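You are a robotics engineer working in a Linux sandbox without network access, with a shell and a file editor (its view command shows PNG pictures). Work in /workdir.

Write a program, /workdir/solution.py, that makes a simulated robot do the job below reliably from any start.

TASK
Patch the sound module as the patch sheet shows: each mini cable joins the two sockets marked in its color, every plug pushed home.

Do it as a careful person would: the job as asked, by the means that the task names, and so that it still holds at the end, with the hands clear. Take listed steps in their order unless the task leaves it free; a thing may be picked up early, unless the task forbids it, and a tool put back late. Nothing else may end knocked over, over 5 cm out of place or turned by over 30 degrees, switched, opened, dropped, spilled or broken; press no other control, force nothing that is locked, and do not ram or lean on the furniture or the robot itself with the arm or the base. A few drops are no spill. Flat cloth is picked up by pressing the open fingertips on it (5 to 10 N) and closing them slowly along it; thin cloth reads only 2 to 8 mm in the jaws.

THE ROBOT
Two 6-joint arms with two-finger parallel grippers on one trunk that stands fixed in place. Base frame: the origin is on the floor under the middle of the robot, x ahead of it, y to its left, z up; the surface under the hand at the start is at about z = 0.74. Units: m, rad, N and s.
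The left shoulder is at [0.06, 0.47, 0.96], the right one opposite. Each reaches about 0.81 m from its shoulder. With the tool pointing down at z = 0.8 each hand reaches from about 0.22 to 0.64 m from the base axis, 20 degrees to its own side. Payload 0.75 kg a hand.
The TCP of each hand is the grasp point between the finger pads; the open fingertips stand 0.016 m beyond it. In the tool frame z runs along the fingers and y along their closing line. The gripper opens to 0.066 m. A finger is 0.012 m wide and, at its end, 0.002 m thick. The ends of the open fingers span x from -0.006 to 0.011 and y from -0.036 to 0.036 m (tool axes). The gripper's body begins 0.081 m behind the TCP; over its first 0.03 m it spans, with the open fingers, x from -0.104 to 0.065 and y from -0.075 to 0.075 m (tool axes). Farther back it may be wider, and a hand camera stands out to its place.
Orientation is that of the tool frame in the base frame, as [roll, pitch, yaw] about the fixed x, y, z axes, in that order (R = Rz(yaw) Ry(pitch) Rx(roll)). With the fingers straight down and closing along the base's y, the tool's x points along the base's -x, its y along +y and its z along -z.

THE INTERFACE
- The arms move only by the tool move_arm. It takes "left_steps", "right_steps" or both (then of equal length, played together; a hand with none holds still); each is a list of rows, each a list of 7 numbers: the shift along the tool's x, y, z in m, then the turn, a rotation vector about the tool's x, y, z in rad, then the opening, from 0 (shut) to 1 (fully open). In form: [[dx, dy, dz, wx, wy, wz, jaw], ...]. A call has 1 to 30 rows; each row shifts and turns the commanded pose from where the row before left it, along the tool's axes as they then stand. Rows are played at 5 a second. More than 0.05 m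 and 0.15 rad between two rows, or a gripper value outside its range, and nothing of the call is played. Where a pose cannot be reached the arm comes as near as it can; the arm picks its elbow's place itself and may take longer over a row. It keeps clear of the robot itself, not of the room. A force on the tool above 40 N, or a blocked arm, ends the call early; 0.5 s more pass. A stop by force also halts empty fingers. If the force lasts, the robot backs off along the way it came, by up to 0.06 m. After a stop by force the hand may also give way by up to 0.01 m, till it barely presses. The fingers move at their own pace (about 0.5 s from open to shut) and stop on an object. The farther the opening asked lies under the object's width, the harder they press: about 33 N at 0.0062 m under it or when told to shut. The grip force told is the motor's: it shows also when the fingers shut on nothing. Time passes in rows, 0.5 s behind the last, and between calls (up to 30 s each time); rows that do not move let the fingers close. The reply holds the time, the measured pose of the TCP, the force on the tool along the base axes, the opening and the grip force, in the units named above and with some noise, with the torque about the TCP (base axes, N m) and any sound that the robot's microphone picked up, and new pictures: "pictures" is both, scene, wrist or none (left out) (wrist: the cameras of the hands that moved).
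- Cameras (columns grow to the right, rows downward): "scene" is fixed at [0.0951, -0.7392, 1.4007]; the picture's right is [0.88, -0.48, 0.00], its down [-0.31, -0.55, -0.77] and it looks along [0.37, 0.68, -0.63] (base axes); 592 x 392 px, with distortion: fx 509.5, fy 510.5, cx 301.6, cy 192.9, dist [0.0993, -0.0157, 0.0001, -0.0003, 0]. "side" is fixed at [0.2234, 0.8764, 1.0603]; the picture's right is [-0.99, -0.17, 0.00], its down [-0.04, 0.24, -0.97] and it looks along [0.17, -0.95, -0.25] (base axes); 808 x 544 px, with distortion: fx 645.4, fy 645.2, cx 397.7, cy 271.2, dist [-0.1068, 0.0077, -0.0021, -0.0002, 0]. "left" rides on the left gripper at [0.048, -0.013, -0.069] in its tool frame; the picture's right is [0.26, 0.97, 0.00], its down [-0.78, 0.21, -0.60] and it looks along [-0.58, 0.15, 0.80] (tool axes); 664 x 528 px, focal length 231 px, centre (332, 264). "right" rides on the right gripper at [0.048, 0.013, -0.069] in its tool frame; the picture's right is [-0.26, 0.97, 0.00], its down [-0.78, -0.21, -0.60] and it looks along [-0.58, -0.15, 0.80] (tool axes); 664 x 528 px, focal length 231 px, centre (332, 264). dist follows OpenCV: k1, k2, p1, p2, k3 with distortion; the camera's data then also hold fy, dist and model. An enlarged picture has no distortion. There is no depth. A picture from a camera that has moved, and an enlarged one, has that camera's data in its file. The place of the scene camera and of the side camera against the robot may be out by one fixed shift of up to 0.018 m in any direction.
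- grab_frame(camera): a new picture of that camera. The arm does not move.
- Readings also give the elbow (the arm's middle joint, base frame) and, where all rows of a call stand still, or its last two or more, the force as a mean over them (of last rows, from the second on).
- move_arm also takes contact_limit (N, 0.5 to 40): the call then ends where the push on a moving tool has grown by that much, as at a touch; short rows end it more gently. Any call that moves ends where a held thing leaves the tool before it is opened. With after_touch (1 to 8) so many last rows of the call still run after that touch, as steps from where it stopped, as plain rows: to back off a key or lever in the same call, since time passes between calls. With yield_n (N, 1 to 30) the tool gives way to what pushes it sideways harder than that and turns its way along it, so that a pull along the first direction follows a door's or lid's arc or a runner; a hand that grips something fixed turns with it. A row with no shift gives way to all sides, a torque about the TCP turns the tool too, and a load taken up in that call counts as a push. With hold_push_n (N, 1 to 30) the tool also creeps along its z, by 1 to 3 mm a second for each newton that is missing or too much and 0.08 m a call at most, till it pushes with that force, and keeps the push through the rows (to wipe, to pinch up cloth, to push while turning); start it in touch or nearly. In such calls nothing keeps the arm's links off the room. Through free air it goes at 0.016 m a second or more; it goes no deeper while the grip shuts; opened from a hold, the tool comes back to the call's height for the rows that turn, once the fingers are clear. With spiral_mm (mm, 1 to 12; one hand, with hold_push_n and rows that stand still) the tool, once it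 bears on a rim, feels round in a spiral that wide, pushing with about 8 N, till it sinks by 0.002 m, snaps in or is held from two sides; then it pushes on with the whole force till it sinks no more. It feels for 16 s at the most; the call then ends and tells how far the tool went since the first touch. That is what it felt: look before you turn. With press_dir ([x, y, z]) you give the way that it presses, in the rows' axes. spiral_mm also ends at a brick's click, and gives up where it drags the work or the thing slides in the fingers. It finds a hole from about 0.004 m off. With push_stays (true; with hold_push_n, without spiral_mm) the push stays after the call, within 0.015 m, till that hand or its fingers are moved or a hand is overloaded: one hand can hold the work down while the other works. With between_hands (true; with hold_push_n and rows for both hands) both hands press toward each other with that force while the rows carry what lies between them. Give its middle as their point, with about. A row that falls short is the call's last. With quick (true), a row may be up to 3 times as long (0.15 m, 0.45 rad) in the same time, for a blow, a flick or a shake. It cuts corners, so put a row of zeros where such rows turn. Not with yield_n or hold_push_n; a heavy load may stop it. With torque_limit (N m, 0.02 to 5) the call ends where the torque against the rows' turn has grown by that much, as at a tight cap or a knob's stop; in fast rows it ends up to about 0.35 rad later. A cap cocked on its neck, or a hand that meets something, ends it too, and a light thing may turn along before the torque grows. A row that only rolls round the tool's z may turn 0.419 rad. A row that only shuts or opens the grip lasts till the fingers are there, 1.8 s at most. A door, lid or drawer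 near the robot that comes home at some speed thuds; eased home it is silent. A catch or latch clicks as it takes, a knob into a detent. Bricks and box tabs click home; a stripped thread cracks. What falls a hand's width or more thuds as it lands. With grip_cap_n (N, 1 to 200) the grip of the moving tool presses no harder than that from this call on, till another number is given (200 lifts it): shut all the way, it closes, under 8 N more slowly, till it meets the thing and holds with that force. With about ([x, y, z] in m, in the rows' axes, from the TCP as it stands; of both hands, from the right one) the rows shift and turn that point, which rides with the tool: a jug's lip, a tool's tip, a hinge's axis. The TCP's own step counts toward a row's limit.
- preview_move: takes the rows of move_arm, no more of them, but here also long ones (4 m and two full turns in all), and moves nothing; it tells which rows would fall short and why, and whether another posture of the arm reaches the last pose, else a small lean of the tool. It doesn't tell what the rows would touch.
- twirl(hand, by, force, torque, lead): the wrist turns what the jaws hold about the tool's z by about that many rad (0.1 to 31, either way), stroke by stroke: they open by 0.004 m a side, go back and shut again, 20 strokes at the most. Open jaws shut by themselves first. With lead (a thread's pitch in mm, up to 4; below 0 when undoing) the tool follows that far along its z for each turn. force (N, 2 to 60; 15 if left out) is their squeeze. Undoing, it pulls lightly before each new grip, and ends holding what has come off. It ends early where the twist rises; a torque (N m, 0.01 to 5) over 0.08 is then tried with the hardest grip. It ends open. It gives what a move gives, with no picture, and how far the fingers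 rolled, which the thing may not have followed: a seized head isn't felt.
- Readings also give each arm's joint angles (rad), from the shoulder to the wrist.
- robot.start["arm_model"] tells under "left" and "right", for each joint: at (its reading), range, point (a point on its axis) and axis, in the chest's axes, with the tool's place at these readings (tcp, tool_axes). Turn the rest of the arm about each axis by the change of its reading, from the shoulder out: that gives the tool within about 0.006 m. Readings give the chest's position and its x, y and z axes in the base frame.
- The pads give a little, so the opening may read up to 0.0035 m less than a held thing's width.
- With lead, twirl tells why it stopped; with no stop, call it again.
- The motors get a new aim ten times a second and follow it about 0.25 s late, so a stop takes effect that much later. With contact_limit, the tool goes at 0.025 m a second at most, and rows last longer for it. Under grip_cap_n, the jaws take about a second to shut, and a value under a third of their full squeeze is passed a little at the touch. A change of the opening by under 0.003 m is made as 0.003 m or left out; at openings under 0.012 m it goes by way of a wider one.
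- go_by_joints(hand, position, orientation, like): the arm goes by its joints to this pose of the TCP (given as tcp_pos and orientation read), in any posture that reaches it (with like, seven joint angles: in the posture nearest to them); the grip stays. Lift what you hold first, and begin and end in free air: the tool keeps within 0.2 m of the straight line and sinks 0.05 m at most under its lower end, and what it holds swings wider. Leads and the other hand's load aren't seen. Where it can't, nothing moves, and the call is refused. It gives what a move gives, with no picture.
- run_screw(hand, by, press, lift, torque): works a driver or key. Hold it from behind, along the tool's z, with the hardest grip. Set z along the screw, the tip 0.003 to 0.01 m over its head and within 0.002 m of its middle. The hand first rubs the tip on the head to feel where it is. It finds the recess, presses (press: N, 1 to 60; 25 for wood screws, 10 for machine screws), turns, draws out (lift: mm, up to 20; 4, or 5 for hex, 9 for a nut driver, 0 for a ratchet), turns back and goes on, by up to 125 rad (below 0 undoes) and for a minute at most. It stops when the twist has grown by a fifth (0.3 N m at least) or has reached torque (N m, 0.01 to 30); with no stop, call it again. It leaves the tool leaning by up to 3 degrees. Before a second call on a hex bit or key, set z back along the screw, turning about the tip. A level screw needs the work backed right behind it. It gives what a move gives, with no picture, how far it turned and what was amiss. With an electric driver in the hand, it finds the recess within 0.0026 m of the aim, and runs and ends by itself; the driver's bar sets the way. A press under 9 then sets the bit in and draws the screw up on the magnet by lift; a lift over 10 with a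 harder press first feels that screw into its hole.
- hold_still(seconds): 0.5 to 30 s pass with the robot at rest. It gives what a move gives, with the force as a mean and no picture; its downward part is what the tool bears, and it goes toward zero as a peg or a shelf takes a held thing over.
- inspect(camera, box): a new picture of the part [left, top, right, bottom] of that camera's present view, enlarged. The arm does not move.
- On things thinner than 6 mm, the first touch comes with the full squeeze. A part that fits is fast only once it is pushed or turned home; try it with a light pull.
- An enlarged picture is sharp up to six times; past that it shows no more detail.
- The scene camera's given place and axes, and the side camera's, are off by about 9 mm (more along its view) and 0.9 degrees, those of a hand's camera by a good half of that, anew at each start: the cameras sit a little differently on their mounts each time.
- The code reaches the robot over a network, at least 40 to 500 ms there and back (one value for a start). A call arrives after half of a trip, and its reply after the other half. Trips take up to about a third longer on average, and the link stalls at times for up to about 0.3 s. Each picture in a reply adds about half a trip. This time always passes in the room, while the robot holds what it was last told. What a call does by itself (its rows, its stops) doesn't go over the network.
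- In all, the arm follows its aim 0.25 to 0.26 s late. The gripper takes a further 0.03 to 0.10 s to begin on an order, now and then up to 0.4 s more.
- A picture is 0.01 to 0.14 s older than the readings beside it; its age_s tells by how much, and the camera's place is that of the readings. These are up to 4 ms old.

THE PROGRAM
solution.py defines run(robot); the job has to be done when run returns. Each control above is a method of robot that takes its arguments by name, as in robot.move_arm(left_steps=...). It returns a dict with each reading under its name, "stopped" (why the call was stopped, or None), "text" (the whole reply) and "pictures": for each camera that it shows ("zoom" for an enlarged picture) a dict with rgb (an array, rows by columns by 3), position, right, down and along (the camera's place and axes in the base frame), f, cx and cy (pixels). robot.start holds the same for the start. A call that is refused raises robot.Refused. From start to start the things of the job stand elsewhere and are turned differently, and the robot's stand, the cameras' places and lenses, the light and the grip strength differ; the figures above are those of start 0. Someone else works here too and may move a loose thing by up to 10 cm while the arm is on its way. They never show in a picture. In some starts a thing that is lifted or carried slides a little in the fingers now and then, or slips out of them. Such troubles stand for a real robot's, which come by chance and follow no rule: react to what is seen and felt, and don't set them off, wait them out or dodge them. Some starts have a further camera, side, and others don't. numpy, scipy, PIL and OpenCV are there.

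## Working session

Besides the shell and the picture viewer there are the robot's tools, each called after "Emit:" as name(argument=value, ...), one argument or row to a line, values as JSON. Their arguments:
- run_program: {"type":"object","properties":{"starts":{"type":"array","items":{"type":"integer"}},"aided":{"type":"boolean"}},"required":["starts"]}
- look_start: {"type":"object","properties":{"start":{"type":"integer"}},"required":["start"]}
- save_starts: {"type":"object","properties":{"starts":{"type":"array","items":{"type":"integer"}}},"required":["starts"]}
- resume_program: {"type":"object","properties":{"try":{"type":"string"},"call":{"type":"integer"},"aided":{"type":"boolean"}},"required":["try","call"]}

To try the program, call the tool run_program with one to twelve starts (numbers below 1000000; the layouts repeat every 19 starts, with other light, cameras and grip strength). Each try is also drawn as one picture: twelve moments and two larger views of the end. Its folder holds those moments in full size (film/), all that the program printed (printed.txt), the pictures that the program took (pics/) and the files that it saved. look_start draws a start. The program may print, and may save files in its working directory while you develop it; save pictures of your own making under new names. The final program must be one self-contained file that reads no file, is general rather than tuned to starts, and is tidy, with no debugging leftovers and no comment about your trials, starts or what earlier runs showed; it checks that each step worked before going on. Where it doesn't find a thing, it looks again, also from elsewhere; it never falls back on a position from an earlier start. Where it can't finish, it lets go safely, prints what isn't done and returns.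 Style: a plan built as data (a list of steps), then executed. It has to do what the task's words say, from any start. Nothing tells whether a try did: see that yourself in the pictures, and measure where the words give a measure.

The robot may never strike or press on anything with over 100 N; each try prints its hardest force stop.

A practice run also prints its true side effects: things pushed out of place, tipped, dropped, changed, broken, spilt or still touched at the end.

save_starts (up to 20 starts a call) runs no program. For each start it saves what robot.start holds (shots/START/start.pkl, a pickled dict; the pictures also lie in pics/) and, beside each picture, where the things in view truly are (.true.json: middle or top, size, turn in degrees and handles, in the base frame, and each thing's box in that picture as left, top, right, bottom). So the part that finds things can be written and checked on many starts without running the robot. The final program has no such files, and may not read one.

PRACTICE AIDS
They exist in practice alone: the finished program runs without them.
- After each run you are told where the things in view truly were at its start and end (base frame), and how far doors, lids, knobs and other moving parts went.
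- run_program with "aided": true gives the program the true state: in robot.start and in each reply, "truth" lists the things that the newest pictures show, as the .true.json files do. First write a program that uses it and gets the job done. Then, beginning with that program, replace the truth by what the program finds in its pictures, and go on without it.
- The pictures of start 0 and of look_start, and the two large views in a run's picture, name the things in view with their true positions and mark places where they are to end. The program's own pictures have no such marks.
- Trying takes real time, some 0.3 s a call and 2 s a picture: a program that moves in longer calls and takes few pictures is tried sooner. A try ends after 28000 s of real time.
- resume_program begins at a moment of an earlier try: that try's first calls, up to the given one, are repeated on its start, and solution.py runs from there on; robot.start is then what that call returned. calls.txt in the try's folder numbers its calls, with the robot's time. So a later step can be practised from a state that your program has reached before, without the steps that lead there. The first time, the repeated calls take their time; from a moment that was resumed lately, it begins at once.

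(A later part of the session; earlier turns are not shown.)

Emit:
run_program(
  starts=[0,1,2,3,5,7,9,10,11,12,17,18],
)

```text
start 0: the program ran to its end; ended at 195 s after 168 calls; force stops 0; side effects: none; picture: runs/028_start0/film.png
truly, at the start (base frame, m): yellow mini cable middle [0.493, 0.395, 0.742]; yellow mini plug middle [0.394, 0.391, 0.745], turned -76.0 degrees; yellow mini plug middle [0.403, 0.354, 0.745], turned -76.0 degrees; green mini cable middle [0.554, 0.212, 0.742]; green mini plug middle [0.501, 0.23, 0.745], turned -100.0 degrees; green mini plug middle [0.494, 0.192, 0.745], turned -100.0 degrees; red mini cable middle [0.402, -0.258, 0.747]; red mini plug middle [0.305, -0.271, 0.745], turned -70.0 degrees; red mini plug middle [0.318, -0.306, 0.745], turned -70.0 degrees; purple mini cable middle [0.44, 0.289, 0.742]; purple mini plug middle [0.345, 0.263, 0.745], turned -64.0 degrees; purple mini plug middle [0.361, 0.229, 0.745], turned -64.0 degrees; blue mini cable middle [0.491, -0.252, 0.742]; blue mini plug middle [0.406, -0.2, 0.745], turned -110.0 degrees; blue mini plug middle [0.393, -0.236, 0.745], turned -110.0 degrees; orange mini cable middle [0.488, -0.416, 0.742]
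truly, at the end (base frame, m): yellow mini cable middle [0.493, 0.395, 0.742]; yellow mini plug middle [0.394, 0.391, 0.745], turned -76.0 degrees; yellow mini plug middle [0.403, 0.354, 0.745], turned -76.0 degrees; green mini cable middle [0.466, 0.014, 0.815]; green mini plug middle [0.457, 0.07, 0.798], turned 92.0 degrees; green mini plug middle [0.46, 0.023, 0.796], turned -55.0 degrees; red mini cable middle [0.402, -0.258, 0.747]; red mini plug middle [0.305, -0.271, 0.745], turned -70.0 degrees; red mini plug middle [0.318, -0.306, 0.745], turned -70.0 degrees; purple mini cable middle [0.44, 0.289, 0.742]; purple mini plug middle [0.345, 0.263, 0.745], turned -64.0 degrees; purple mini plug middle [0.361, 0.229, 0.745], turned -64.0 degrees; blue mini cable middle [0.491, -0.252, 0.742]; blue mini plug middle [0.406, -0.2, 0.745], turned -110.0 degrees; blue mini plug middle [0.393, -0.236, 0.745], turned -110.0 degrees; orange mini cable middle [0.488, -0.416, 0.742]

start 1: the program ran to its end; ended at 138 s after 106 calls; force stops 0; side effects: none; picture: runs/028_start1/film.png
truly, at the start (base frame, m): yellow mini cable middle [0.414, 0.289, 0.742]; yellow mini plug middle [0.315, 0.285, 0.745], turned -77.0 degrees; yellow mini plug middle [0.324, 0.248, 0.745], turned -77.0 degrees; green mini cable middle [0.445, 0.129, 0.744]; green mini plug middle [0.347, 0.141, 0.746], turned -87.0 degrees; green mini plug middle [0.35, 0.103, 0.745], turned -86.0 degrees; red mini cable middle [0.502, -0.425, 0.742]; red mini plug middle [0.422, -0.367, 0.745], turned -115.0 degrees; red mini plug middle [0.406, -0.401, 0.745], turned -115.0 degrees; purple mini cable middle [0.368, 0.151, 0.742]; purple mini plug middle [0.272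, 0.175, 0.745], turned -92.0 degrees; purple mini plug middle [0.27, 0.137, 0.745], turned -92.0 degrees; blue mini cable middle [0.414, -0.298, 0.742]; blue mini plug middle [0.317, -0.317, 0.745], turned -68.0 degrees; blue mini plug middle [0.331, -0.352, 0.745], turned -68.0 degrees; orange mini cable middle [0.38, -0.383, 0.746]
truly, at the end (base frame, m): yellow mini cable middle [0.414, 0.289, 0.742]; yellow mini plug middle [0.315, 0.285, 0.745], turned -77.0 degrees; yellow mini plug middle [0.324, 0.248, 0.745], turned -77.0 degrees; green mini cable middle [0.344, -0.04, 0.814]; green mini plug middle [0.384, -0.073, 0.796], turned -29.0 degrees; green mini plug middle [0.377, -0.027, 0.796], turned -55.0 degrees; red mini cable middle [0.502, -0.425, 0.742]; red mini plug middle [0.422, -0.367, 0.745], turned -115.0 degrees; red mini plug middle [0.406, -0.401, 0.745], turned -115.0 degrees; purple mini cable middle [0.368, 0.15, 0.742]; purple mini plug middle [0.272, 0.175, 0.745], turned -92.0 degrees; purple mini plug middle [0.27, 0.137, 0.745], turned -96.0 degrees; blue mini cable middle [0.414, -0.298, 0.742]; blue mini plug middle [0.317, -0.317, 0.745], turned -68.0 degrees; blue mini plug middle [0.331, -0.352, 0.745], turned -68.0 degrees; orange mini cable middle [0.38, -0.383, 0.746]

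start 2: the program ran to its end; ended at 159 s after 95 calls; force stops 0; side effects: none; picture: runs/028_start2/film.png
truly, at the start (base frame, m): yellow mini cable middle [0.45, 0.451, 0.742]; yellow mini plug middle [0.351, 0.452, 0.745], turned -79.0 degrees; yellow mini plug middle [0.358, 0.415, 0.745], turned -79.0 degrees; green mini cable middle [0.405, 0.241, 0.742]; green mini plug middle [0.311, 0.273, 0.745], turned -98.0 degrees; green mini plug middle [0.306, 0.235, 0.745], turned -98.0 degrees; red mini cable middle [0.508, -0.262, 0.743]; red mini plug middle [0.418, -0.223, 0.745], turned -103.0 degrees; red mini plug middle [0.409, -0.259, 0.746], turned -100.0 degrees; purple mini cable middle [0.387, 0.347, 0.742]; purple mini plug middle [0.287, 0.347, 0.745], turned -79.0 degrees; purple mini plug middle [0.295, 0.31, 0.745], turned -79.0 degrees; blue mini cable middle [0.407, -0.263, 0.745]; blue mini plug middle [0.338, -0.189, 0.745], turned -129.0 degrees; blue mini plug middle [0.32, -0.221, 0.745], turned -125.0 degrees; orange mini cable middle [0.403, -0.307, 0.742]
truly, at the end (base frame, m): yellow mini cable middle [0.45, 0.451, 0.742]; yellow mini plug middle [0.358, 0.415, 0.745], turned -79.0 degrees; green mini cable middle [0.453, 0.105, 0.869]; green mini plug middle [0.412, 0.111, 0.797], turned -104.0 degrees; green mini plug middle [0.41, 0.064, 0.796], turned -49.0 degrees; red mini cable middle [0.508, -0.262, 0.743]; red mini plug middle [0.418, -0.223, 0.745], turned -103.0 degrees; red mini plug middle [0.409, -0.259, 0.746], turned -100.0 degrees; purple mini cable middle [0.387, 0.347, 0.742]; purple mini plug middle [0.287, 0.347, 0.745], turned -79.0 degrees; purple mini plug middle [0.295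, 0.31, 0.745], turned -79.0 degrees; blue mini cable middle [0.407, -0.263, 0.745]; blue mini plug middle [0.338, -0.189, 0.745], turned -129.0 degrees; blue mini plug middle [0.32, -0.221, 0.745], turned -125.0 degrees; orange mini cable middle [0.403, -0.307, 0.742]; orange mini plug middle [0.296, -0.31, 0.745], turned -81.0 degrees

start 3: the program ran to its end; ended at 124 s after 97 calls; force stops 0; side effects: none; picture: runs/028_start3/film.png
truly, at the start (base frame, m): yellow mini cable middle [0.457, 0.362, 0.742]; yellow mini plug middle [0.364, 0.398, 0.745], turned -100.0 degrees; yellow mini plug middle [0.357, 0.361, 0.745], turned -100.0 degrees; green mini cable middle [0.586, 0.23, 0.752]; green mini plug middle [0.511, 0.282, 0.745], turned -116.0 degrees; green mini plug middle [0.494, 0.246, 0.745], turned -116.0 degrees; red mini cable middle [0.561, -0.242, 0.744]; red mini plug middle [0.464, -0.222, 0.746], turned -94.0 degrees; red mini plug middle [0.465, -0.248, 0.746], turned -98.0 degrees; purple mini cable middle [0.535, 0.306, 0.743]; purple mini plug middle [0.446, 0.357, 0.746], turned -111.0 degrees; purple mini plug middle [0.439, 0.317, 0.745], turned -110.0 degrees; blue mini cable middle [0.484, -0.194, 0.742]; blue mini plug middle [0.391, -0.171, 0.745], turned -101.0 degrees; blue mini plug middle [0.384, -0.208, 0.745], turned -101.0 degrees; orange mini cable middle [0.482, -0.253, 0.742]
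truly, at the end (base frame, m): yellow mini cable middle [0.457, 0.362, 0.742]; yellow mini plug middle [0.364, 0.398, 0.745], turned -100.0 degrees; yellow mini plug middle [0.357, 0.361, 0.745], turned -100.0 degrees; green mini cable middle [0.551, 0.095, 0.829]; green mini plug middle [0.503, 0.068, 0.796], turned 70.0 degrees; green mini plug middle [0.505, 0.115, 0.796], turned -74.0 degrees; red mini cable middle [0.561, -0.242, 0.744]; red mini plug middle [0.464, -0.222, 0.746], turned -94.0 degrees; red mini plug middle [0.465, -0.248, 0.746], turned -98.0 degrees; purple mini cable middle [0.532, 0.309, 0.743]; purple mini plug middle [0.446, 0.357, 0.746], turned -111.0 degrees; purple mini plug middle [0.435, 0.326, 0.746], turned -108.0 degrees; blue mini cable middle [0.484, -0.194, 0.742]; blue mini plug middle [0.391, -0.171, 0.745], turned -101.0 degrees; blue mini plug middle [0.384, -0.208, 0.745], turned -101.0 degrees; orange mini cable middle [0.482, -0.253, 0.742]

start 5: the program ran to its end; ended at 269 s after 208 calls; force stops 0; side effects: none; picture: runs/028_start5/film.png
truly, at the start (base frame, m): yellow mini cable middle [0.522, 0.473, 0.742]; yellow mini plug middle [0.425, 0.493, 0.745], turned -90.0 degrees; yellow mini plug middle [0.425, 0.455, 0.745], turned -90.0 degrees; green mini cable middle [0.564, 0.343, 0.742]; green mini plug middle [0.466, 0.331, 0.745], turned -72.0 degrees; green mini plug middle [0.478, 0.295, 0.745], turned -72.0 degrees; red mini cable middle [0.454, -0.214, 0.742]; red mini plug middle [0.364, -0.174, 0.745], turned -106.0 degrees; red mini plug middle [0.356, -0.209, 0.745], turned -102.0 degrees; purple mini cable middle [0.434, 0.246, 0.779]; purple mini plug middle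 [0.364, 0.289, 0.745], turned -104.0 degrees; purple mini plug middle [0.355, 0.252, 0.745], turned -104.0 degrees; blue mini cable middle [0.595, -0.149, 0.742]; blue mini plug middle [0.508, -0.1, 0.745], turned -108.0 degrees; blue mini plug middle [0.496, -0.136, 0.745], turned -108.0 degrees; orange mini cable middle [0.512, -0.297, 0.742]
truly, at the end (base frame, m): yellow mini cable middle [0.522, 0.473, 0.742]; yellow mini plug middle [0.425, 0.493, 0.745], turned -90.0 degrees; yellow mini plug middle [0.425, 0.455, 0.745], turned -90.0 degrees; green mini cable middle [0.491, 0.159, 0.884]; green mini plug middle [0.504, 0.164, 0.796], turned 1.0 degrees; green mini plug middle [0.504, 0.117, 0.796], turned -123.0 degrees; red mini cable middle [0.454, -0.214, 0.742]; red mini plug middle [0.364, -0.174, 0.745], turned -106.0 degrees; red mini plug middle [0.356, -0.209, 0.745], turned -102.0 degrees; purple mini cable middle [0.433, 0.244, 0.779]; purple mini plug middle [0.364, 0.289, 0.745], turned -104.0 degrees; purple mini plug middle [0.354, 0.252, 0.746], turned -105.0 degrees; blue mini cable middle [0.595, -0.149, 0.742]; blue mini plug middle [0.508, -0.1, 0.745], turned -108.0 degrees; blue mini plug middle [0.496, -0.136, 0.745], turned -108.0 degrees; orange mini cable middle [0.512, -0.297, 0.742]

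start 7: the program ran to its end; ended at 269 s after 193 calls; force stops 0; side effects: green mini a is still touched; green mini b is still touched; green mini is still touched; picture: runs/028_start7/film.png
truly, at the start (base frame, m): yellow mini cable middle [0.631, 0.494, 0.742]; yellow mini plug middle [0.533, 0.506, 0.745], turned -86.0 degrees; yellow mini plug middle [0.535, 0.468, 0.745], turned -86.0 degrees; green mini cable middle [0.459, 0.313, 0.742]; green mini plug middle [0.361, 0.32, 0.745], turned -83.0 degrees; green mini plug middle [0.366, 0.282, 0.745], turned -83.0 degrees; red mini cable middle [0.478, -0.206, 0.742]; red mini plug middle [0.399, -0.175, 0.745], turned -124.0 degrees; red mini plug middle [0.377, -0.207, 0.745], turned -124.0 degrees; purple mini cable middle [0.501, 0.398, 0.742]; purple mini plug middle [0.403, 0.409, 0.745], turned -85.0 degrees; purple mini plug middle [0.406, 0.371, 0.745], turned -85.0 degrees; blue mini cable middle [0.424, -0.074, 0.742]; blue mini plug middle [0.359, -0.003, 0.745], turned -87.0 degrees; blue mini plug middle [0.361, -0.041, 0.745], turned -87.0 degrees; orange mini cable middle [0.561, -0.244, 0.742]
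truly, at the end (base frame, m): yellow mini cable middle [0.631, 0.494, 0.742]; yellow mini plug middle [0.533, 0.506, 0.745], turned -86.0 degrees; yellow mini plug middle [0.535, 0.468, 0.745], turned -86.0 degrees; green mini cable middle [0.452, -0.024, 1.203]; green mini plug middle [0.477, 0.054, 1.304], turned 137.0 degrees; green mini plug middle [0.45, 0.001, 1.055], turned -91.0 degrees; red mini cable middle [0.478, -0.206, 0.742]; red mini plug middle [0.399, -0.175, 0.745], turned -124.0 degrees; red mini plug middle [0.377, -0.207, 0.745], turned -124.0 degrees; purple mini cable middle [0.501, 0.398, 0.742]; purple mini plug middle [0.403, 0.409, 0.745], turned -85.0 degrees; purple mini plug middle [0.406, 0.371, 0.745], turned -85.0 degrees; blue mini cable middle [0.424, -0.074, 0.742]; blue mini plug middle [0.359, -0.003, 0.745], turned -87.0 degrees; blue mini plug middle [0.361, -0.041, 0.745], turned -87.0 degrees; orange mini cable middle [0.561, -0.244, 0.742]

start 9: the program ran to its end; ended at 269 s after 188 calls; force stops 1, the hardest at 42 N; side effects: green mini a is still touched; green mini b is still touched; green mini is still touched; picture: runs/028_start9/film.png
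truly, at the start (base frame, m): yellow mini cable middle [0.423, 0.444, 0.742]; yellow mini plug middle [0.333, 0.486, 0.745], turned -104.0 degrees; yellow mini plug middle [0.324, 0.449, 0.745], turned -104.0 degrees; green mini cable middle [0.472, 0.309, 0.742]; green mini plug middle [0.42, 0.341, 0.745], turned -98.0 degrees; green mini plug middle [0.415, 0.303, 0.745], turned -98.0 degrees; red mini cable middle [0.448, -0.209, 0.742]; red mini plug middle [0.354, -0.18, 0.745], turned -96.0 degrees; red mini plug middle [0.35, -0.217, 0.745], turned -96.0 degrees; purple mini cable middle [0.317, 0.361, 0.742]; purple mini plug middle [0.224, 0.395, 0.745], turned -99.0 degrees; purple mini plug middle [0.218, 0.358, 0.745], turned -99.0 degrees; blue mini cable middle [0.403, -0.1, 0.742]; blue mini plug middle [0.305, -0.08, 0.745], turned -90.0 degrees; blue mini plug middle [0.305, -0.118, 0.745], turned -91.0 degrees; orange mini cable middle [0.517, -0.293, 0.742]
truly, at the end (base frame, m): yellow mini cable middle [0.423, 0.444, 0.742]; yellow mini plug middle [0.333, 0.486, 0.745], turned -104.0 degrees; yellow mini plug middle [0.324, 0.449, 0.745], turned -104.0 degrees; green mini cable middle [0.252, 0.146, 0.883]; green mini plug middle [0.332, 0.175, 0.853], turned 18.0 degrees; green mini plug middle [0.254, 0.132, 0.87], turned -15.0 degrees; red mini cable middle [0.448, -0.209, 0.742]; red mini plug middle [0.354, -0.18, 0.745], turned -96.0 degrees; red mini plug middle [0.35, -0.217, 0.745], turned -96.0 degrees; purple mini cable middle [0.317, 0.361, 0.742]; purple mini plug middle [0.224, 0.395, 0.745], turned -99.0 degrees; purple mini plug middle [0.218, 0.358, 0.745], turned -99.0 degrees; blue mini cable middle [0.403, -0.1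, 0.742]; blue mini plug middle [0.305, -0.08, 0.745], turned -90.0 degrees; blue mini plug middle [0.305, -0.118, 0.745], turned -91.0 degrees; orange mini cable middle [0.517, -0.293, 0.742]

start 10: the program ran to its end; ended at 114 s after 88 calls; force stops 1, the hardest at 46 N; side effects: green mini a is still touched; picture: runs/028_start10/film.png
truly, at the start (base frame, m): yellow mini cable middle [0.472, 0.442, 0.742]; yellow mini plug middle [0.382, 0.482, 0.745], turned -103.0 degrees; yellow mini plug middle [0.373, 0.445, 0.745], turned -103.0 degrees; green mini cable middle [0.329, 0.203, 0.786]; green mini plug middle [0.257, 0.231, 0.745], turned -96.0 degrees; green mini plug middle [0.253, 0.193, 0.745], turned -96.0 degrees; red mini cable middle [0.539, -0.167, 0.742]; red mini plug middle [0.438, -0.174, 0.745], turned -64.0 degrees; red mini plug middle [0.454, -0.208, 0.745], turned -64.0 degrees; purple mini cable middle [0.551, 0.398, 0.744]; purple mini plug middle [0.453, 0.411, 0.746], turned -87.0 degrees; purple mini plug middle [0.455, 0.372, 0.745], turned -87.0 degrees; blue mini cable middle [0.375, -0.08, 0.742]; blue mini plug middle [0.276, -0.103, 0.745], turned -54.0 degrees; blue mini plug middle [0.298, -0.134, 0.745], turned -54.0 degrees; orange mini cable middle [0.451, -0.241, 0.742]
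truly, at the end (base frame, m): yellow mini cable middle [0.472, 0.442, 0.742]; yellow mini plug middle [0.382, 0.482, 0.745], turned -103.0 degrees; yellow mini plug middle [0.373, 0.445, 0.745], turned -103.0 degrees; green mini cable middle [0.382, -0.011, 1.181]; green mini plug middle [0.403, 0.035, 1.305], turned 105.0 degrees; green mini plug middle [0.371, -0.002, 1.017], turned -67.0 degrees; red mini cable middle [0.539, -0.167, 0.742]; red mini plug middle [0.438, -0.174, 0.745], turned -64.0 degrees; red mini plug middle [0.454, -0.208, 0.745], turned -64.0 degrees; purple mini cable middle [0.551, 0.398, 0.744]; purple mini plug middle [0.453, 0.411, 0.746], turned -87.0 degrees; purple mini plug middle [0.455, 0.372, 0.745], turned -87.0 degrees; blue mini cable middle [0.375, -0.08, 0.742]; blue mini plug middle [0.276, -0.103, 0.745], turned -54.0 degrees; blue mini plug middle [0.298, -0.134, 0.745], turned -54.0 degrees; orange mini cable middle [0.451, -0.241, 0.742]

start 11: the program ran to its end; ended at 116 s after 74 calls; force stops 0; side effects: green mini a is still touched; picture: runs/028_start11/film.png
truly, at the start (base frame, m): yellow mini cable middle [0.345, 0.387, 0.742]; yellow mini plug middle [0.247, 0.404, 0.745], turned -89.0 degrees; yellow mini plug middle [0.248, 0.366, 0.745], turned -89.0 degrees; green mini cable middle [0.32, 0.158, 0.742]; green mini plug middle [0.24, 0.189, 0.745], turned -124.0 degrees; green mini plug middle [0.219, 0.157, 0.745], turned -124.0 degrees; red mini cable middle [0.509, -0.336, 0.742]; red mini plug middle [0.412, -0.321, 0.745], turned -88.0 degrees; red mini plug middle [0.413, -0.359, 0.745], turned -88.0 degrees; purple mini cable middle [0.439, 0.244, 0.742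]; purple mini plug middle [0.357, 0.293, 0.745], turned -118.0 degrees; purple mini plug middle [0.339, 0.26, 0.745], turned -118.0 degrees; blue mini cable middle [0.352, -0.259, 0.742]; blue mini plug middle [0.263, -0.214, 0.745], turned -106.0 degrees; blue mini plug middle [0.253, -0.25, 0.745], turned -106.0 degrees; orange mini cable middle [0.37, -0.4, 0.742]
truly, at the end (base frame, m): yellow mini cable middle [0.345, 0.387, 0.742]; yellow mini plug middle [0.247, 0.404, 0.745], turned -89.0 degrees; yellow mini plug middle [0.248, 0.366, 0.745], turned -89.0 degrees; green mini cable middle [0.403, 0.011, 1.145]; green mini plug middle [0.357, 0.051, 1.293], turned 113.0 degrees; green mini plug middle [0.393, 0.023, 0.98], turned -71.0 degrees; red mini cable middle [0.509, -0.336, 0.742]; red mini plug middle [0.412, -0.321, 0.745], turned -88.0 degrees; red mini plug middle [0.413, -0.359, 0.745], turned -88.0 degrees; purple mini cable middle [0.439, 0.244, 0.742]; purple mini plug middle [0.357, 0.293, 0.745], turned -118.0 degrees; purple mini plug middle [0.339, 0.26, 0.745], turned -118.0 degrees; blue mini cable middle [0.352, -0.259, 0.742]; blue mini plug middle [0.263, -0.214, 0.745], turned -106.0 degrees; blue mini plug middle [0.253, -0.25, 0.745], turned -106.0 degrees; orange mini cable middle [0.37, -0.4, 0.742]

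start 12: the program ran to its end; ended at 254 s after 182 calls; force stops 2, the hardest at 48 N; side effects: green mini a is still touched; picture: runs/028_start12/film.png
truly, at the start (base frame, m): yellow mini cable middle [0.452, 0.273, 0.742]; yellow mini plug middle [0.356, 0.298, 0.745], turned -93.0 degrees; yellow mini plug middle [0.354, 0.26, 0.745], turned -93.0 degrees; green mini cable middle [0.566, 0.117, 0.742]; green mini plug middle [0.471, 0.143, 0.745], turned -94.0 degrees; green mini plug middle [0.468, 0.105, 0.745], turned -94.0 degrees; red mini cable middle [0.653, -0.38, 0.742]; red mini plug middle [0.555, -0.373, 0.745], turned -83.0 degrees; red mini plug middle [0.559, -0.411, 0.745], turned -83.0 degrees; purple mini cable middle [0.555, 0.244, 0.742]; purple mini plug middle [0.458, 0.22, 0.745], turned -65.0 degrees; purple mini plug middle [0.474, 0.185, 0.745], turned -65.0 degrees; blue mini cable middle [0.45, -0.31, 0.742]; blue mini plug middle [0.351, -0.295, 0.745], turned -87.0 degrees; blue mini plug middle [0.353, -0.333, 0.745], turned -87.0 degrees; orange mini cable middle [0.463, -0.421, 0.742]
truly, at the end (base frame, m): yellow mini cable middle [0.452, 0.273, 0.742]; yellow mini plug middle [0.356, 0.298, 0.745], turned -93.0 degrees; yellow mini plug middle [0.354, 0.26, 0.745], turned -93.0 degrees; green mini cable middle [0.548, -0.022, 0.868]; green mini plug middle [0.51, -0.031, 0.806], turned -57.0 degrees; green mini plug middle [0.502, -0.076, 0.8], turned -95.0 degrees; red mini cable middle [0.653, -0.38, 0.742]; red mini plug middle [0.555, -0.373, 0.745], turned -83.0 degrees; red mini plug middle [0.559, -0.411, 0.745], turned -83.0 degrees; purple mini cable middle [0.555, 0.244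, 0.742]; purple mini plug middle [0.458, 0.22, 0.745], turned -65.0 degrees; purple mini plug middle [0.474, 0.185, 0.745], turned -65.0 degrees; blue mini cable middle [0.45, -0.31, 0.742]; blue mini plug middle [0.351, -0.295, 0.745], turned -87.0 degrees; blue mini plug middle [0.353, -0.333, 0.745], turned -87.0 degrees; orange mini cable middle [0.463, -0.421, 0.742]

start 17: the program ran to its end; ended at 220 s after 156 calls; force stops 2, the hardest at 43 N; side effects: green mini a is still touched; green mini b is still touched; picture: runs/028_start17/film.png
truly, at the start (base frame, m): yellow mini cable middle [0.475, 0.471, 0.742]; yellow mini plug middle [0.378, 0.489, 0.745], turned -89.0 degrees; yellow mini plug middle [0.378, 0.451, 0.745], turned -89.0 degrees; green mini cable middle [0.386, 0.322, 0.742]; green mini plug middle [0.289, 0.341, 0.745], turned -89.0 degrees; green mini plug middle [0.29, 0.303, 0.745], turned -89.0 degrees; red mini cable middle [0.441, -0.199, 0.742]; red mini plug middle [0.344, -0.18, 0.745], turned -90.0 degrees; red mini plug middle [0.344, -0.218, 0.745], turned -90.0 degrees; purple mini cable middle [0.381, 0.384, 0.742]; purple mini plug middle [0.287, 0.416, 0.745], turned -98.0 degrees; purple mini plug middle [0.282, 0.378, 0.745], turned -98.0 degrees; blue mini cable middle [0.434, -0.076, 0.742]; blue mini plug middle [0.335, -0.1, 0.745], turned -55.0 degrees; blue mini plug middle [0.357, -0.131, 0.745], turned -55.0 degrees; orange mini cable middle [0.446, -0.283, 0.742]
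truly, at the end (base frame, m): yellow mini cable middle [0.475, 0.471, 0.742]; yellow mini plug middle [0.378, 0.489, 0.745], turned -89.0 degrees; yellow mini plug middle [0.378, 0.451, 0.745], turned -89.0 degrees; green mini cable middle [0.415, 0.168, 0.95]; green mini plug middle [0.412, 0.178, 0.858], turned -86.0 degrees; green mini plug middle [0.369, 0.126, 0.867], turned -31.0 degrees; red mini cable middle [0.441, -0.199, 0.742]; red mini plug middle [0.344, -0.18, 0.745], turned -90.0 degrees; red mini plug middle [0.344, -0.218, 0.745], turned -90.0 degrees; purple mini cable middle [0.381, 0.384, 0.742]; purple mini plug middle [0.287, 0.416, 0.745], turned -98.0 degrees; purple mini plug middle [0.282, 0.378, 0.745], turned -98.0 degrees; blue mini cable middle [0.434, -0.076, 0.742]; blue mini plug middle [0.335, -0.1, 0.745], turned -55.0 degrees; blue mini plug middle [0.357, -0.131, 0.745], turned -55.0 degrees; orange mini cable middle [0.446, -0.283, 0.742]

start 18: the program ran to its end; ended at 224 s after 174 calls; force stops 1, the hardest at 40 N; side effects: none; picture: runs/028_start18/film.png
truly, at the start (base frame, m): yellow mini cable middle [0.45, 0.267, 0.742]; yellow mini plug middle [0.355, 0.238, 0.745], turned -62.0 degrees; yellow mini plug middle [0.373, 0.204, 0.745], turned -62.0 degrees; green mini cable middle [0.593, 0.167, 0.744]; green mini plug middle [0.525, 0.203, 0.745], turned -99.0 degrees; green mini plug middle [0.519, 0.165, 0.745], turned -99.0 degrees; red mini cable middle [0.612, -0.326, 0.742]; red mini plug middle [0.514, -0.335, 0.745], turned -74.0 degrees; red mini plug middle [0.524, -0.371, 0.745], turned -74.0 degrees; purple mini cable middle [0.549, 0.248, 0.743]; purple mini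 plug middle [0.451, 0.26, 0.746], turned -86.0 degrees; purple mini plug middle [0.453, 0.222, 0.745], turned -85.0 degrees; blue mini cable middle [0.521, -0.229, 0.742]; blue mini plug middle [0.423, -0.252, 0.745], turned -57.0 degrees; blue mini plug middle [0.443, -0.283, 0.745], turned -57.0 degrees; orange mini cable middle [0.476, -0.478, 0.742]
truly, at the end (base frame, m): yellow mini cable middle [0.45, 0.267, 0.742]; yellow mini plug middle [0.355, 0.238, 0.745], turned -62.0 degrees; yellow mini plug middle [0.373, 0.204, 0.745], turned -62.0 degrees; green mini cable middle [0.514, -0.033, 0.834]; green mini plug middle [0.474, 0.024, 0.796], turned -154.0 degrees; green mini plug middle [0.471, -0.023, 0.796], turned -108.0 degrees; red mini cable middle [0.612, -0.326, 0.742]; red mini plug middle [0.514, -0.335, 0.745], turned -74.0 degrees; red mini plug middle [0.524, -0.371, 0.745], turned -74.0 degrees; purple mini cable middle [0.549, 0.248, 0.743]; purple mini plug middle [0.451, 0.26, 0.746], turned -86.0 degrees; purple mini plug middle [0.453, 0.222, 0.745], turned -85.0 degrees; blue mini cable middle [0.521, -0.229, 0.742]; blue mini plug middle [0.423, -0.252, 0.745], turned -57.0 degrees; blue mini plug middle [0.443, -0.283, 0.745], turned -57.0 degrees; orange mini cable middle [0.476, -0.478, 0.742]
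```

```bash
cd /workdir; ls runs | tail -20; wc -l src/*.py
```

```text
025_start1
025_start2
025_start3
026_start0
026_start1
026_start2
026_start3
027_start3
028_start0
028_start1
028_start10
028_start11
028_start12
028_start17
028_start18
028_start2
028_start3
028_start5
028_start7
028_start9
   96 src/a_geometry.py
  119 src/b_arm.py
   82 src/c_picture.py
  194 src/d_board.py
  136 src/e_plug.py
   63 src/f_world.py
  203 src/g_rig.py
  120 src/h_survey.py
  338 src/i_hold.py
  275 src/j_socket.py
   90 src/k_job.py
    7 src/l_run.py
 1723 total
```

```bash
cd /workdir; cat exp/lg.sh; cat dev/hook.py; cat dev/d3.py; cat exp/dv.py
```

```text
#!/bin/bash
cut -c1-${W:-130} /workdir/runs/$1/out.txt | grep -v -E "^   grip|aim \[|home \[|STOPPED" | awk '/peck/{getline n; print "PECK ->" n; next} /^   pin/{next} {print}'
import pickle, traceback, time, sys, os
np.set_printoptions(precision=4, suppress=True, linewidth=190)
import builtins
def print(*a, **k):
    with open('out.txt', 'a') as f: builtins.print(*a, file=f, **k)
def snapshot(job):
    return dict(world=dict(vars(job.world)), lying=dict(job.survey.lying), order=job.patching.order, panel_seen={a.name: v for a, v in job.patching.panel_seen.items()}, dropped=dict(job.rig.dropped),
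                arms=[{k: (dict(vars(v)) if k == 'grip' and v else v) for k, v in vars(a).items() if k != 'lens'} for a in job.arms])
class Spy:
    def __init__(s, robot, n=0, start=None):
        s.r, s.n, s.job, s.start, s.Refused, s.t, s.cpu = robot, n, None, start or robot.start, robot.Refused, 0, 0
        pickle.dump(s.start, open('start.pkl', 'wb'))
    def __getattr__(s, name):
        def f(**kw):
            s.n += 1
            r = getattr(s.r, name)(**kw)
            if 'time' in r: s.t = r['time']
            if s.job:
                pickle.dump(dict(n=s.n, t=s.t, name=name, kw=kw, text=r['text'], truth=r.get('truth'), **snapshot(s.job)), open('log.pkl', 'ab'))
            if 'heard' in r['text']: print('   HEARD', s.n, r['text'][r['text'].index('heard'):][:60].split('\n')[0])
            if 'out of reach' in r['text']: print('   SHORT', s.n, r['text'][r['text'].index('out of reach'):][45:150].split('\n')[0])
            if r.get('stopped'): print('   STOPPED', s.n, r['stopped'][:200])
            return r
        return f
def traced(obj, spy, names):
    for name in names:
        def wrap(f, name=name):
            def g(*a, **k):
                print(f'[{spy.n} t={spy.t:.0f} cpu={time.process_time():.0f} w={time.strftime("%H:%M:%S")}] {name}', *[(x.arm.name, x.socket, round(float(x.hold.angle) / DEG)) if isinstance(x, End) else getattr(x, 'name', x) for x in a[:1] if isinstance(x, (str, End, Arm))])
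                return f(*a, **k)
            return g
        if hasattr(obj, name): setattr(obj, name, wrap(getattr(obj, name)))
STEPS = ['pick', 'take_hanging', 'hover', 'spread', 'enter', 'push_home', 'draw_out', 'recover', 'finish', 'lay_down', 'check']
def spied(spy):
    job = spy.job = Job(spy)
    for o in (job, job.handling, job.patching): traced(o, spy, STEPS)
    return job
def fresh(robot): return spied(Spy(robot))
def resumed(robot, run, n):
    d = '/workdir/runs/' + run + '/'
    job = spied(Spy(robot, n, pickle.load(open(d + 'start.pkl', 'rb'))))
    f = open(d + 'log.pkl', 'rb'); out = open('log.pkl', 'ab')
    while True:
        try: e = pickle.load(f)
        except EOFError: break
        if e['n'] > n: break
        pickle.dump(e, out)
    out.close()
    vars(job.world).update(e['world']); job.survey.lying = e['lying']; job.patching.order = e['order']; job.patching.panel_seen = {a: e['panel_seen'][a.name] for a in job.arms if a.name in (e['panel_seen'] or {})}
    for a, v in zip(job.arms, e['arms']):
        vars(a).update(v)
        if a.grip: g = Grip(None, None); vars(g).update(a.grip); a.grip = g
        if 'left_tcp_pos' in robot.start: a.read(robot.start)
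    return job
def tb(): print(''.join(traceback.format_exception(sys.exc_info()[1], limit=-4))[-1200:])
def run(robot):
    job = fresh(robot)
    try:
        while (plan := job.plan()) and job.troubles.total() < 3 and job.rig.robot.t < 220:
            plan = [s for s in plan if s.subject in ('survey',) + tuple(job.patching.order[:1])]
            if not plan: break
            job.perform(plan)
        print('end', time.strftime("%H:%M:%S"), job.rig.robot.t, job.world.seated)
    except Exception: tb()
import sys; sys.path.insert(0,'/workdir/exp')
from core import *; import json,glob,pickle,time
np.set_printoptions(precision=4, suppress=True, linewidth=170)
def data(f):
    d=json.load(open(f[:-4]+'.json')); d['rgb']=cv2.imread(f)[:,:,::-1].copy(); return d
def load(f): return Picture(data(f))
def pics(run): return [f for f in sorted(glob.glob(f'/workdir/runs/{run}/pics/*.png')) if '/000_' not in f]
def dots(im,U,col=(0,255,0),r=1):
    for u in np.reshape(U,(-1,2)):
        if abs(u).max()<3000: cv2.circle(im,tuple(np.round(u*8).astype(int)),int(8*r),col,-1,cv2.LINE_AA,3)
def mont(ims,n,w,name='a'):
    ims=[cv2.resize(a,(w,int(w*a.shape[0]/a.shape[1])),interpolation=cv2.INTER_AREA if w<a.shape[1] else cv2.INTER_CUBIC) for a in ims]
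    h=max(a.shape[0] for a in ims); ims=[np.pad(a,((0,h-a.shape[0]),(0,0),(0,0))) for a in ims]
    while len(ims)%n: ims.append(ims[0]*0)
    cv2.imwrite(f'/workdir/v/{name}.png',np.vstack([np.hstack(ims[i:i+n]) for i in range(0,len(ims),n)]))
def text(im,t,y=18,s=0.7): cv2.putText(im,str(t),(4,y),0,s,(0,0,0),4); cv2.putText(im,str(t),(4,y),0,s,(0,255,255),1)
def log(run):
    out=[]; f=open(f'/workdir/runs/{run}/log.pkl','rb')
    while True:
        try: out.append(pickle.load(f))
        except EOFError: return {e['n']:e for e in out}
def drawplug(im,p,plug,col=(0,255,0),r=1.5):
    dots(im,p.pixel(plug_outline(plug)[0]),col,r); dots(im,p.pixel(plug[:3,3]),(255,255,0),2)
class O: pass
def shots(run):
    """(n, entry, file) for each picture call of a run"""
    L=log(run); own=[e for n,e in sorted(L.items()) if e['name'] in('inspect','grab_frame')]; F=pics(run)
    return [(e['n'],e,f) for e,f in zip(own[::-1],F[::-1])][::-1]
def seen(e,f):
    a=O(); vars(a).update([a for a in e['arms'] if a['name']==e['kw']['camera']][0]); p=load(f); p.pose=a.pose@a.mount
    if a.grip: g=O(); vars(g).update(a.grip); a.grip=g
    for sign in [-a.side] if a.grip else [-1,1]: p.hide(carry(inverse(a.mount),finger_corners(a.opening,sign)))
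    return a,p
def ang(g): return np.degrees(np.arctan2(g[:2,2],g[2,2])).round(1)
def shots(run):
    L=log(run); own=[e for n,e in sorted(L.items()) if e['name'] in('inspect','grab_frame')]; F=[f for f in pics(run)]
    return [(e['n'],e,f) for e,f in zip(own[::-1],F[::-1])][::-1]
```

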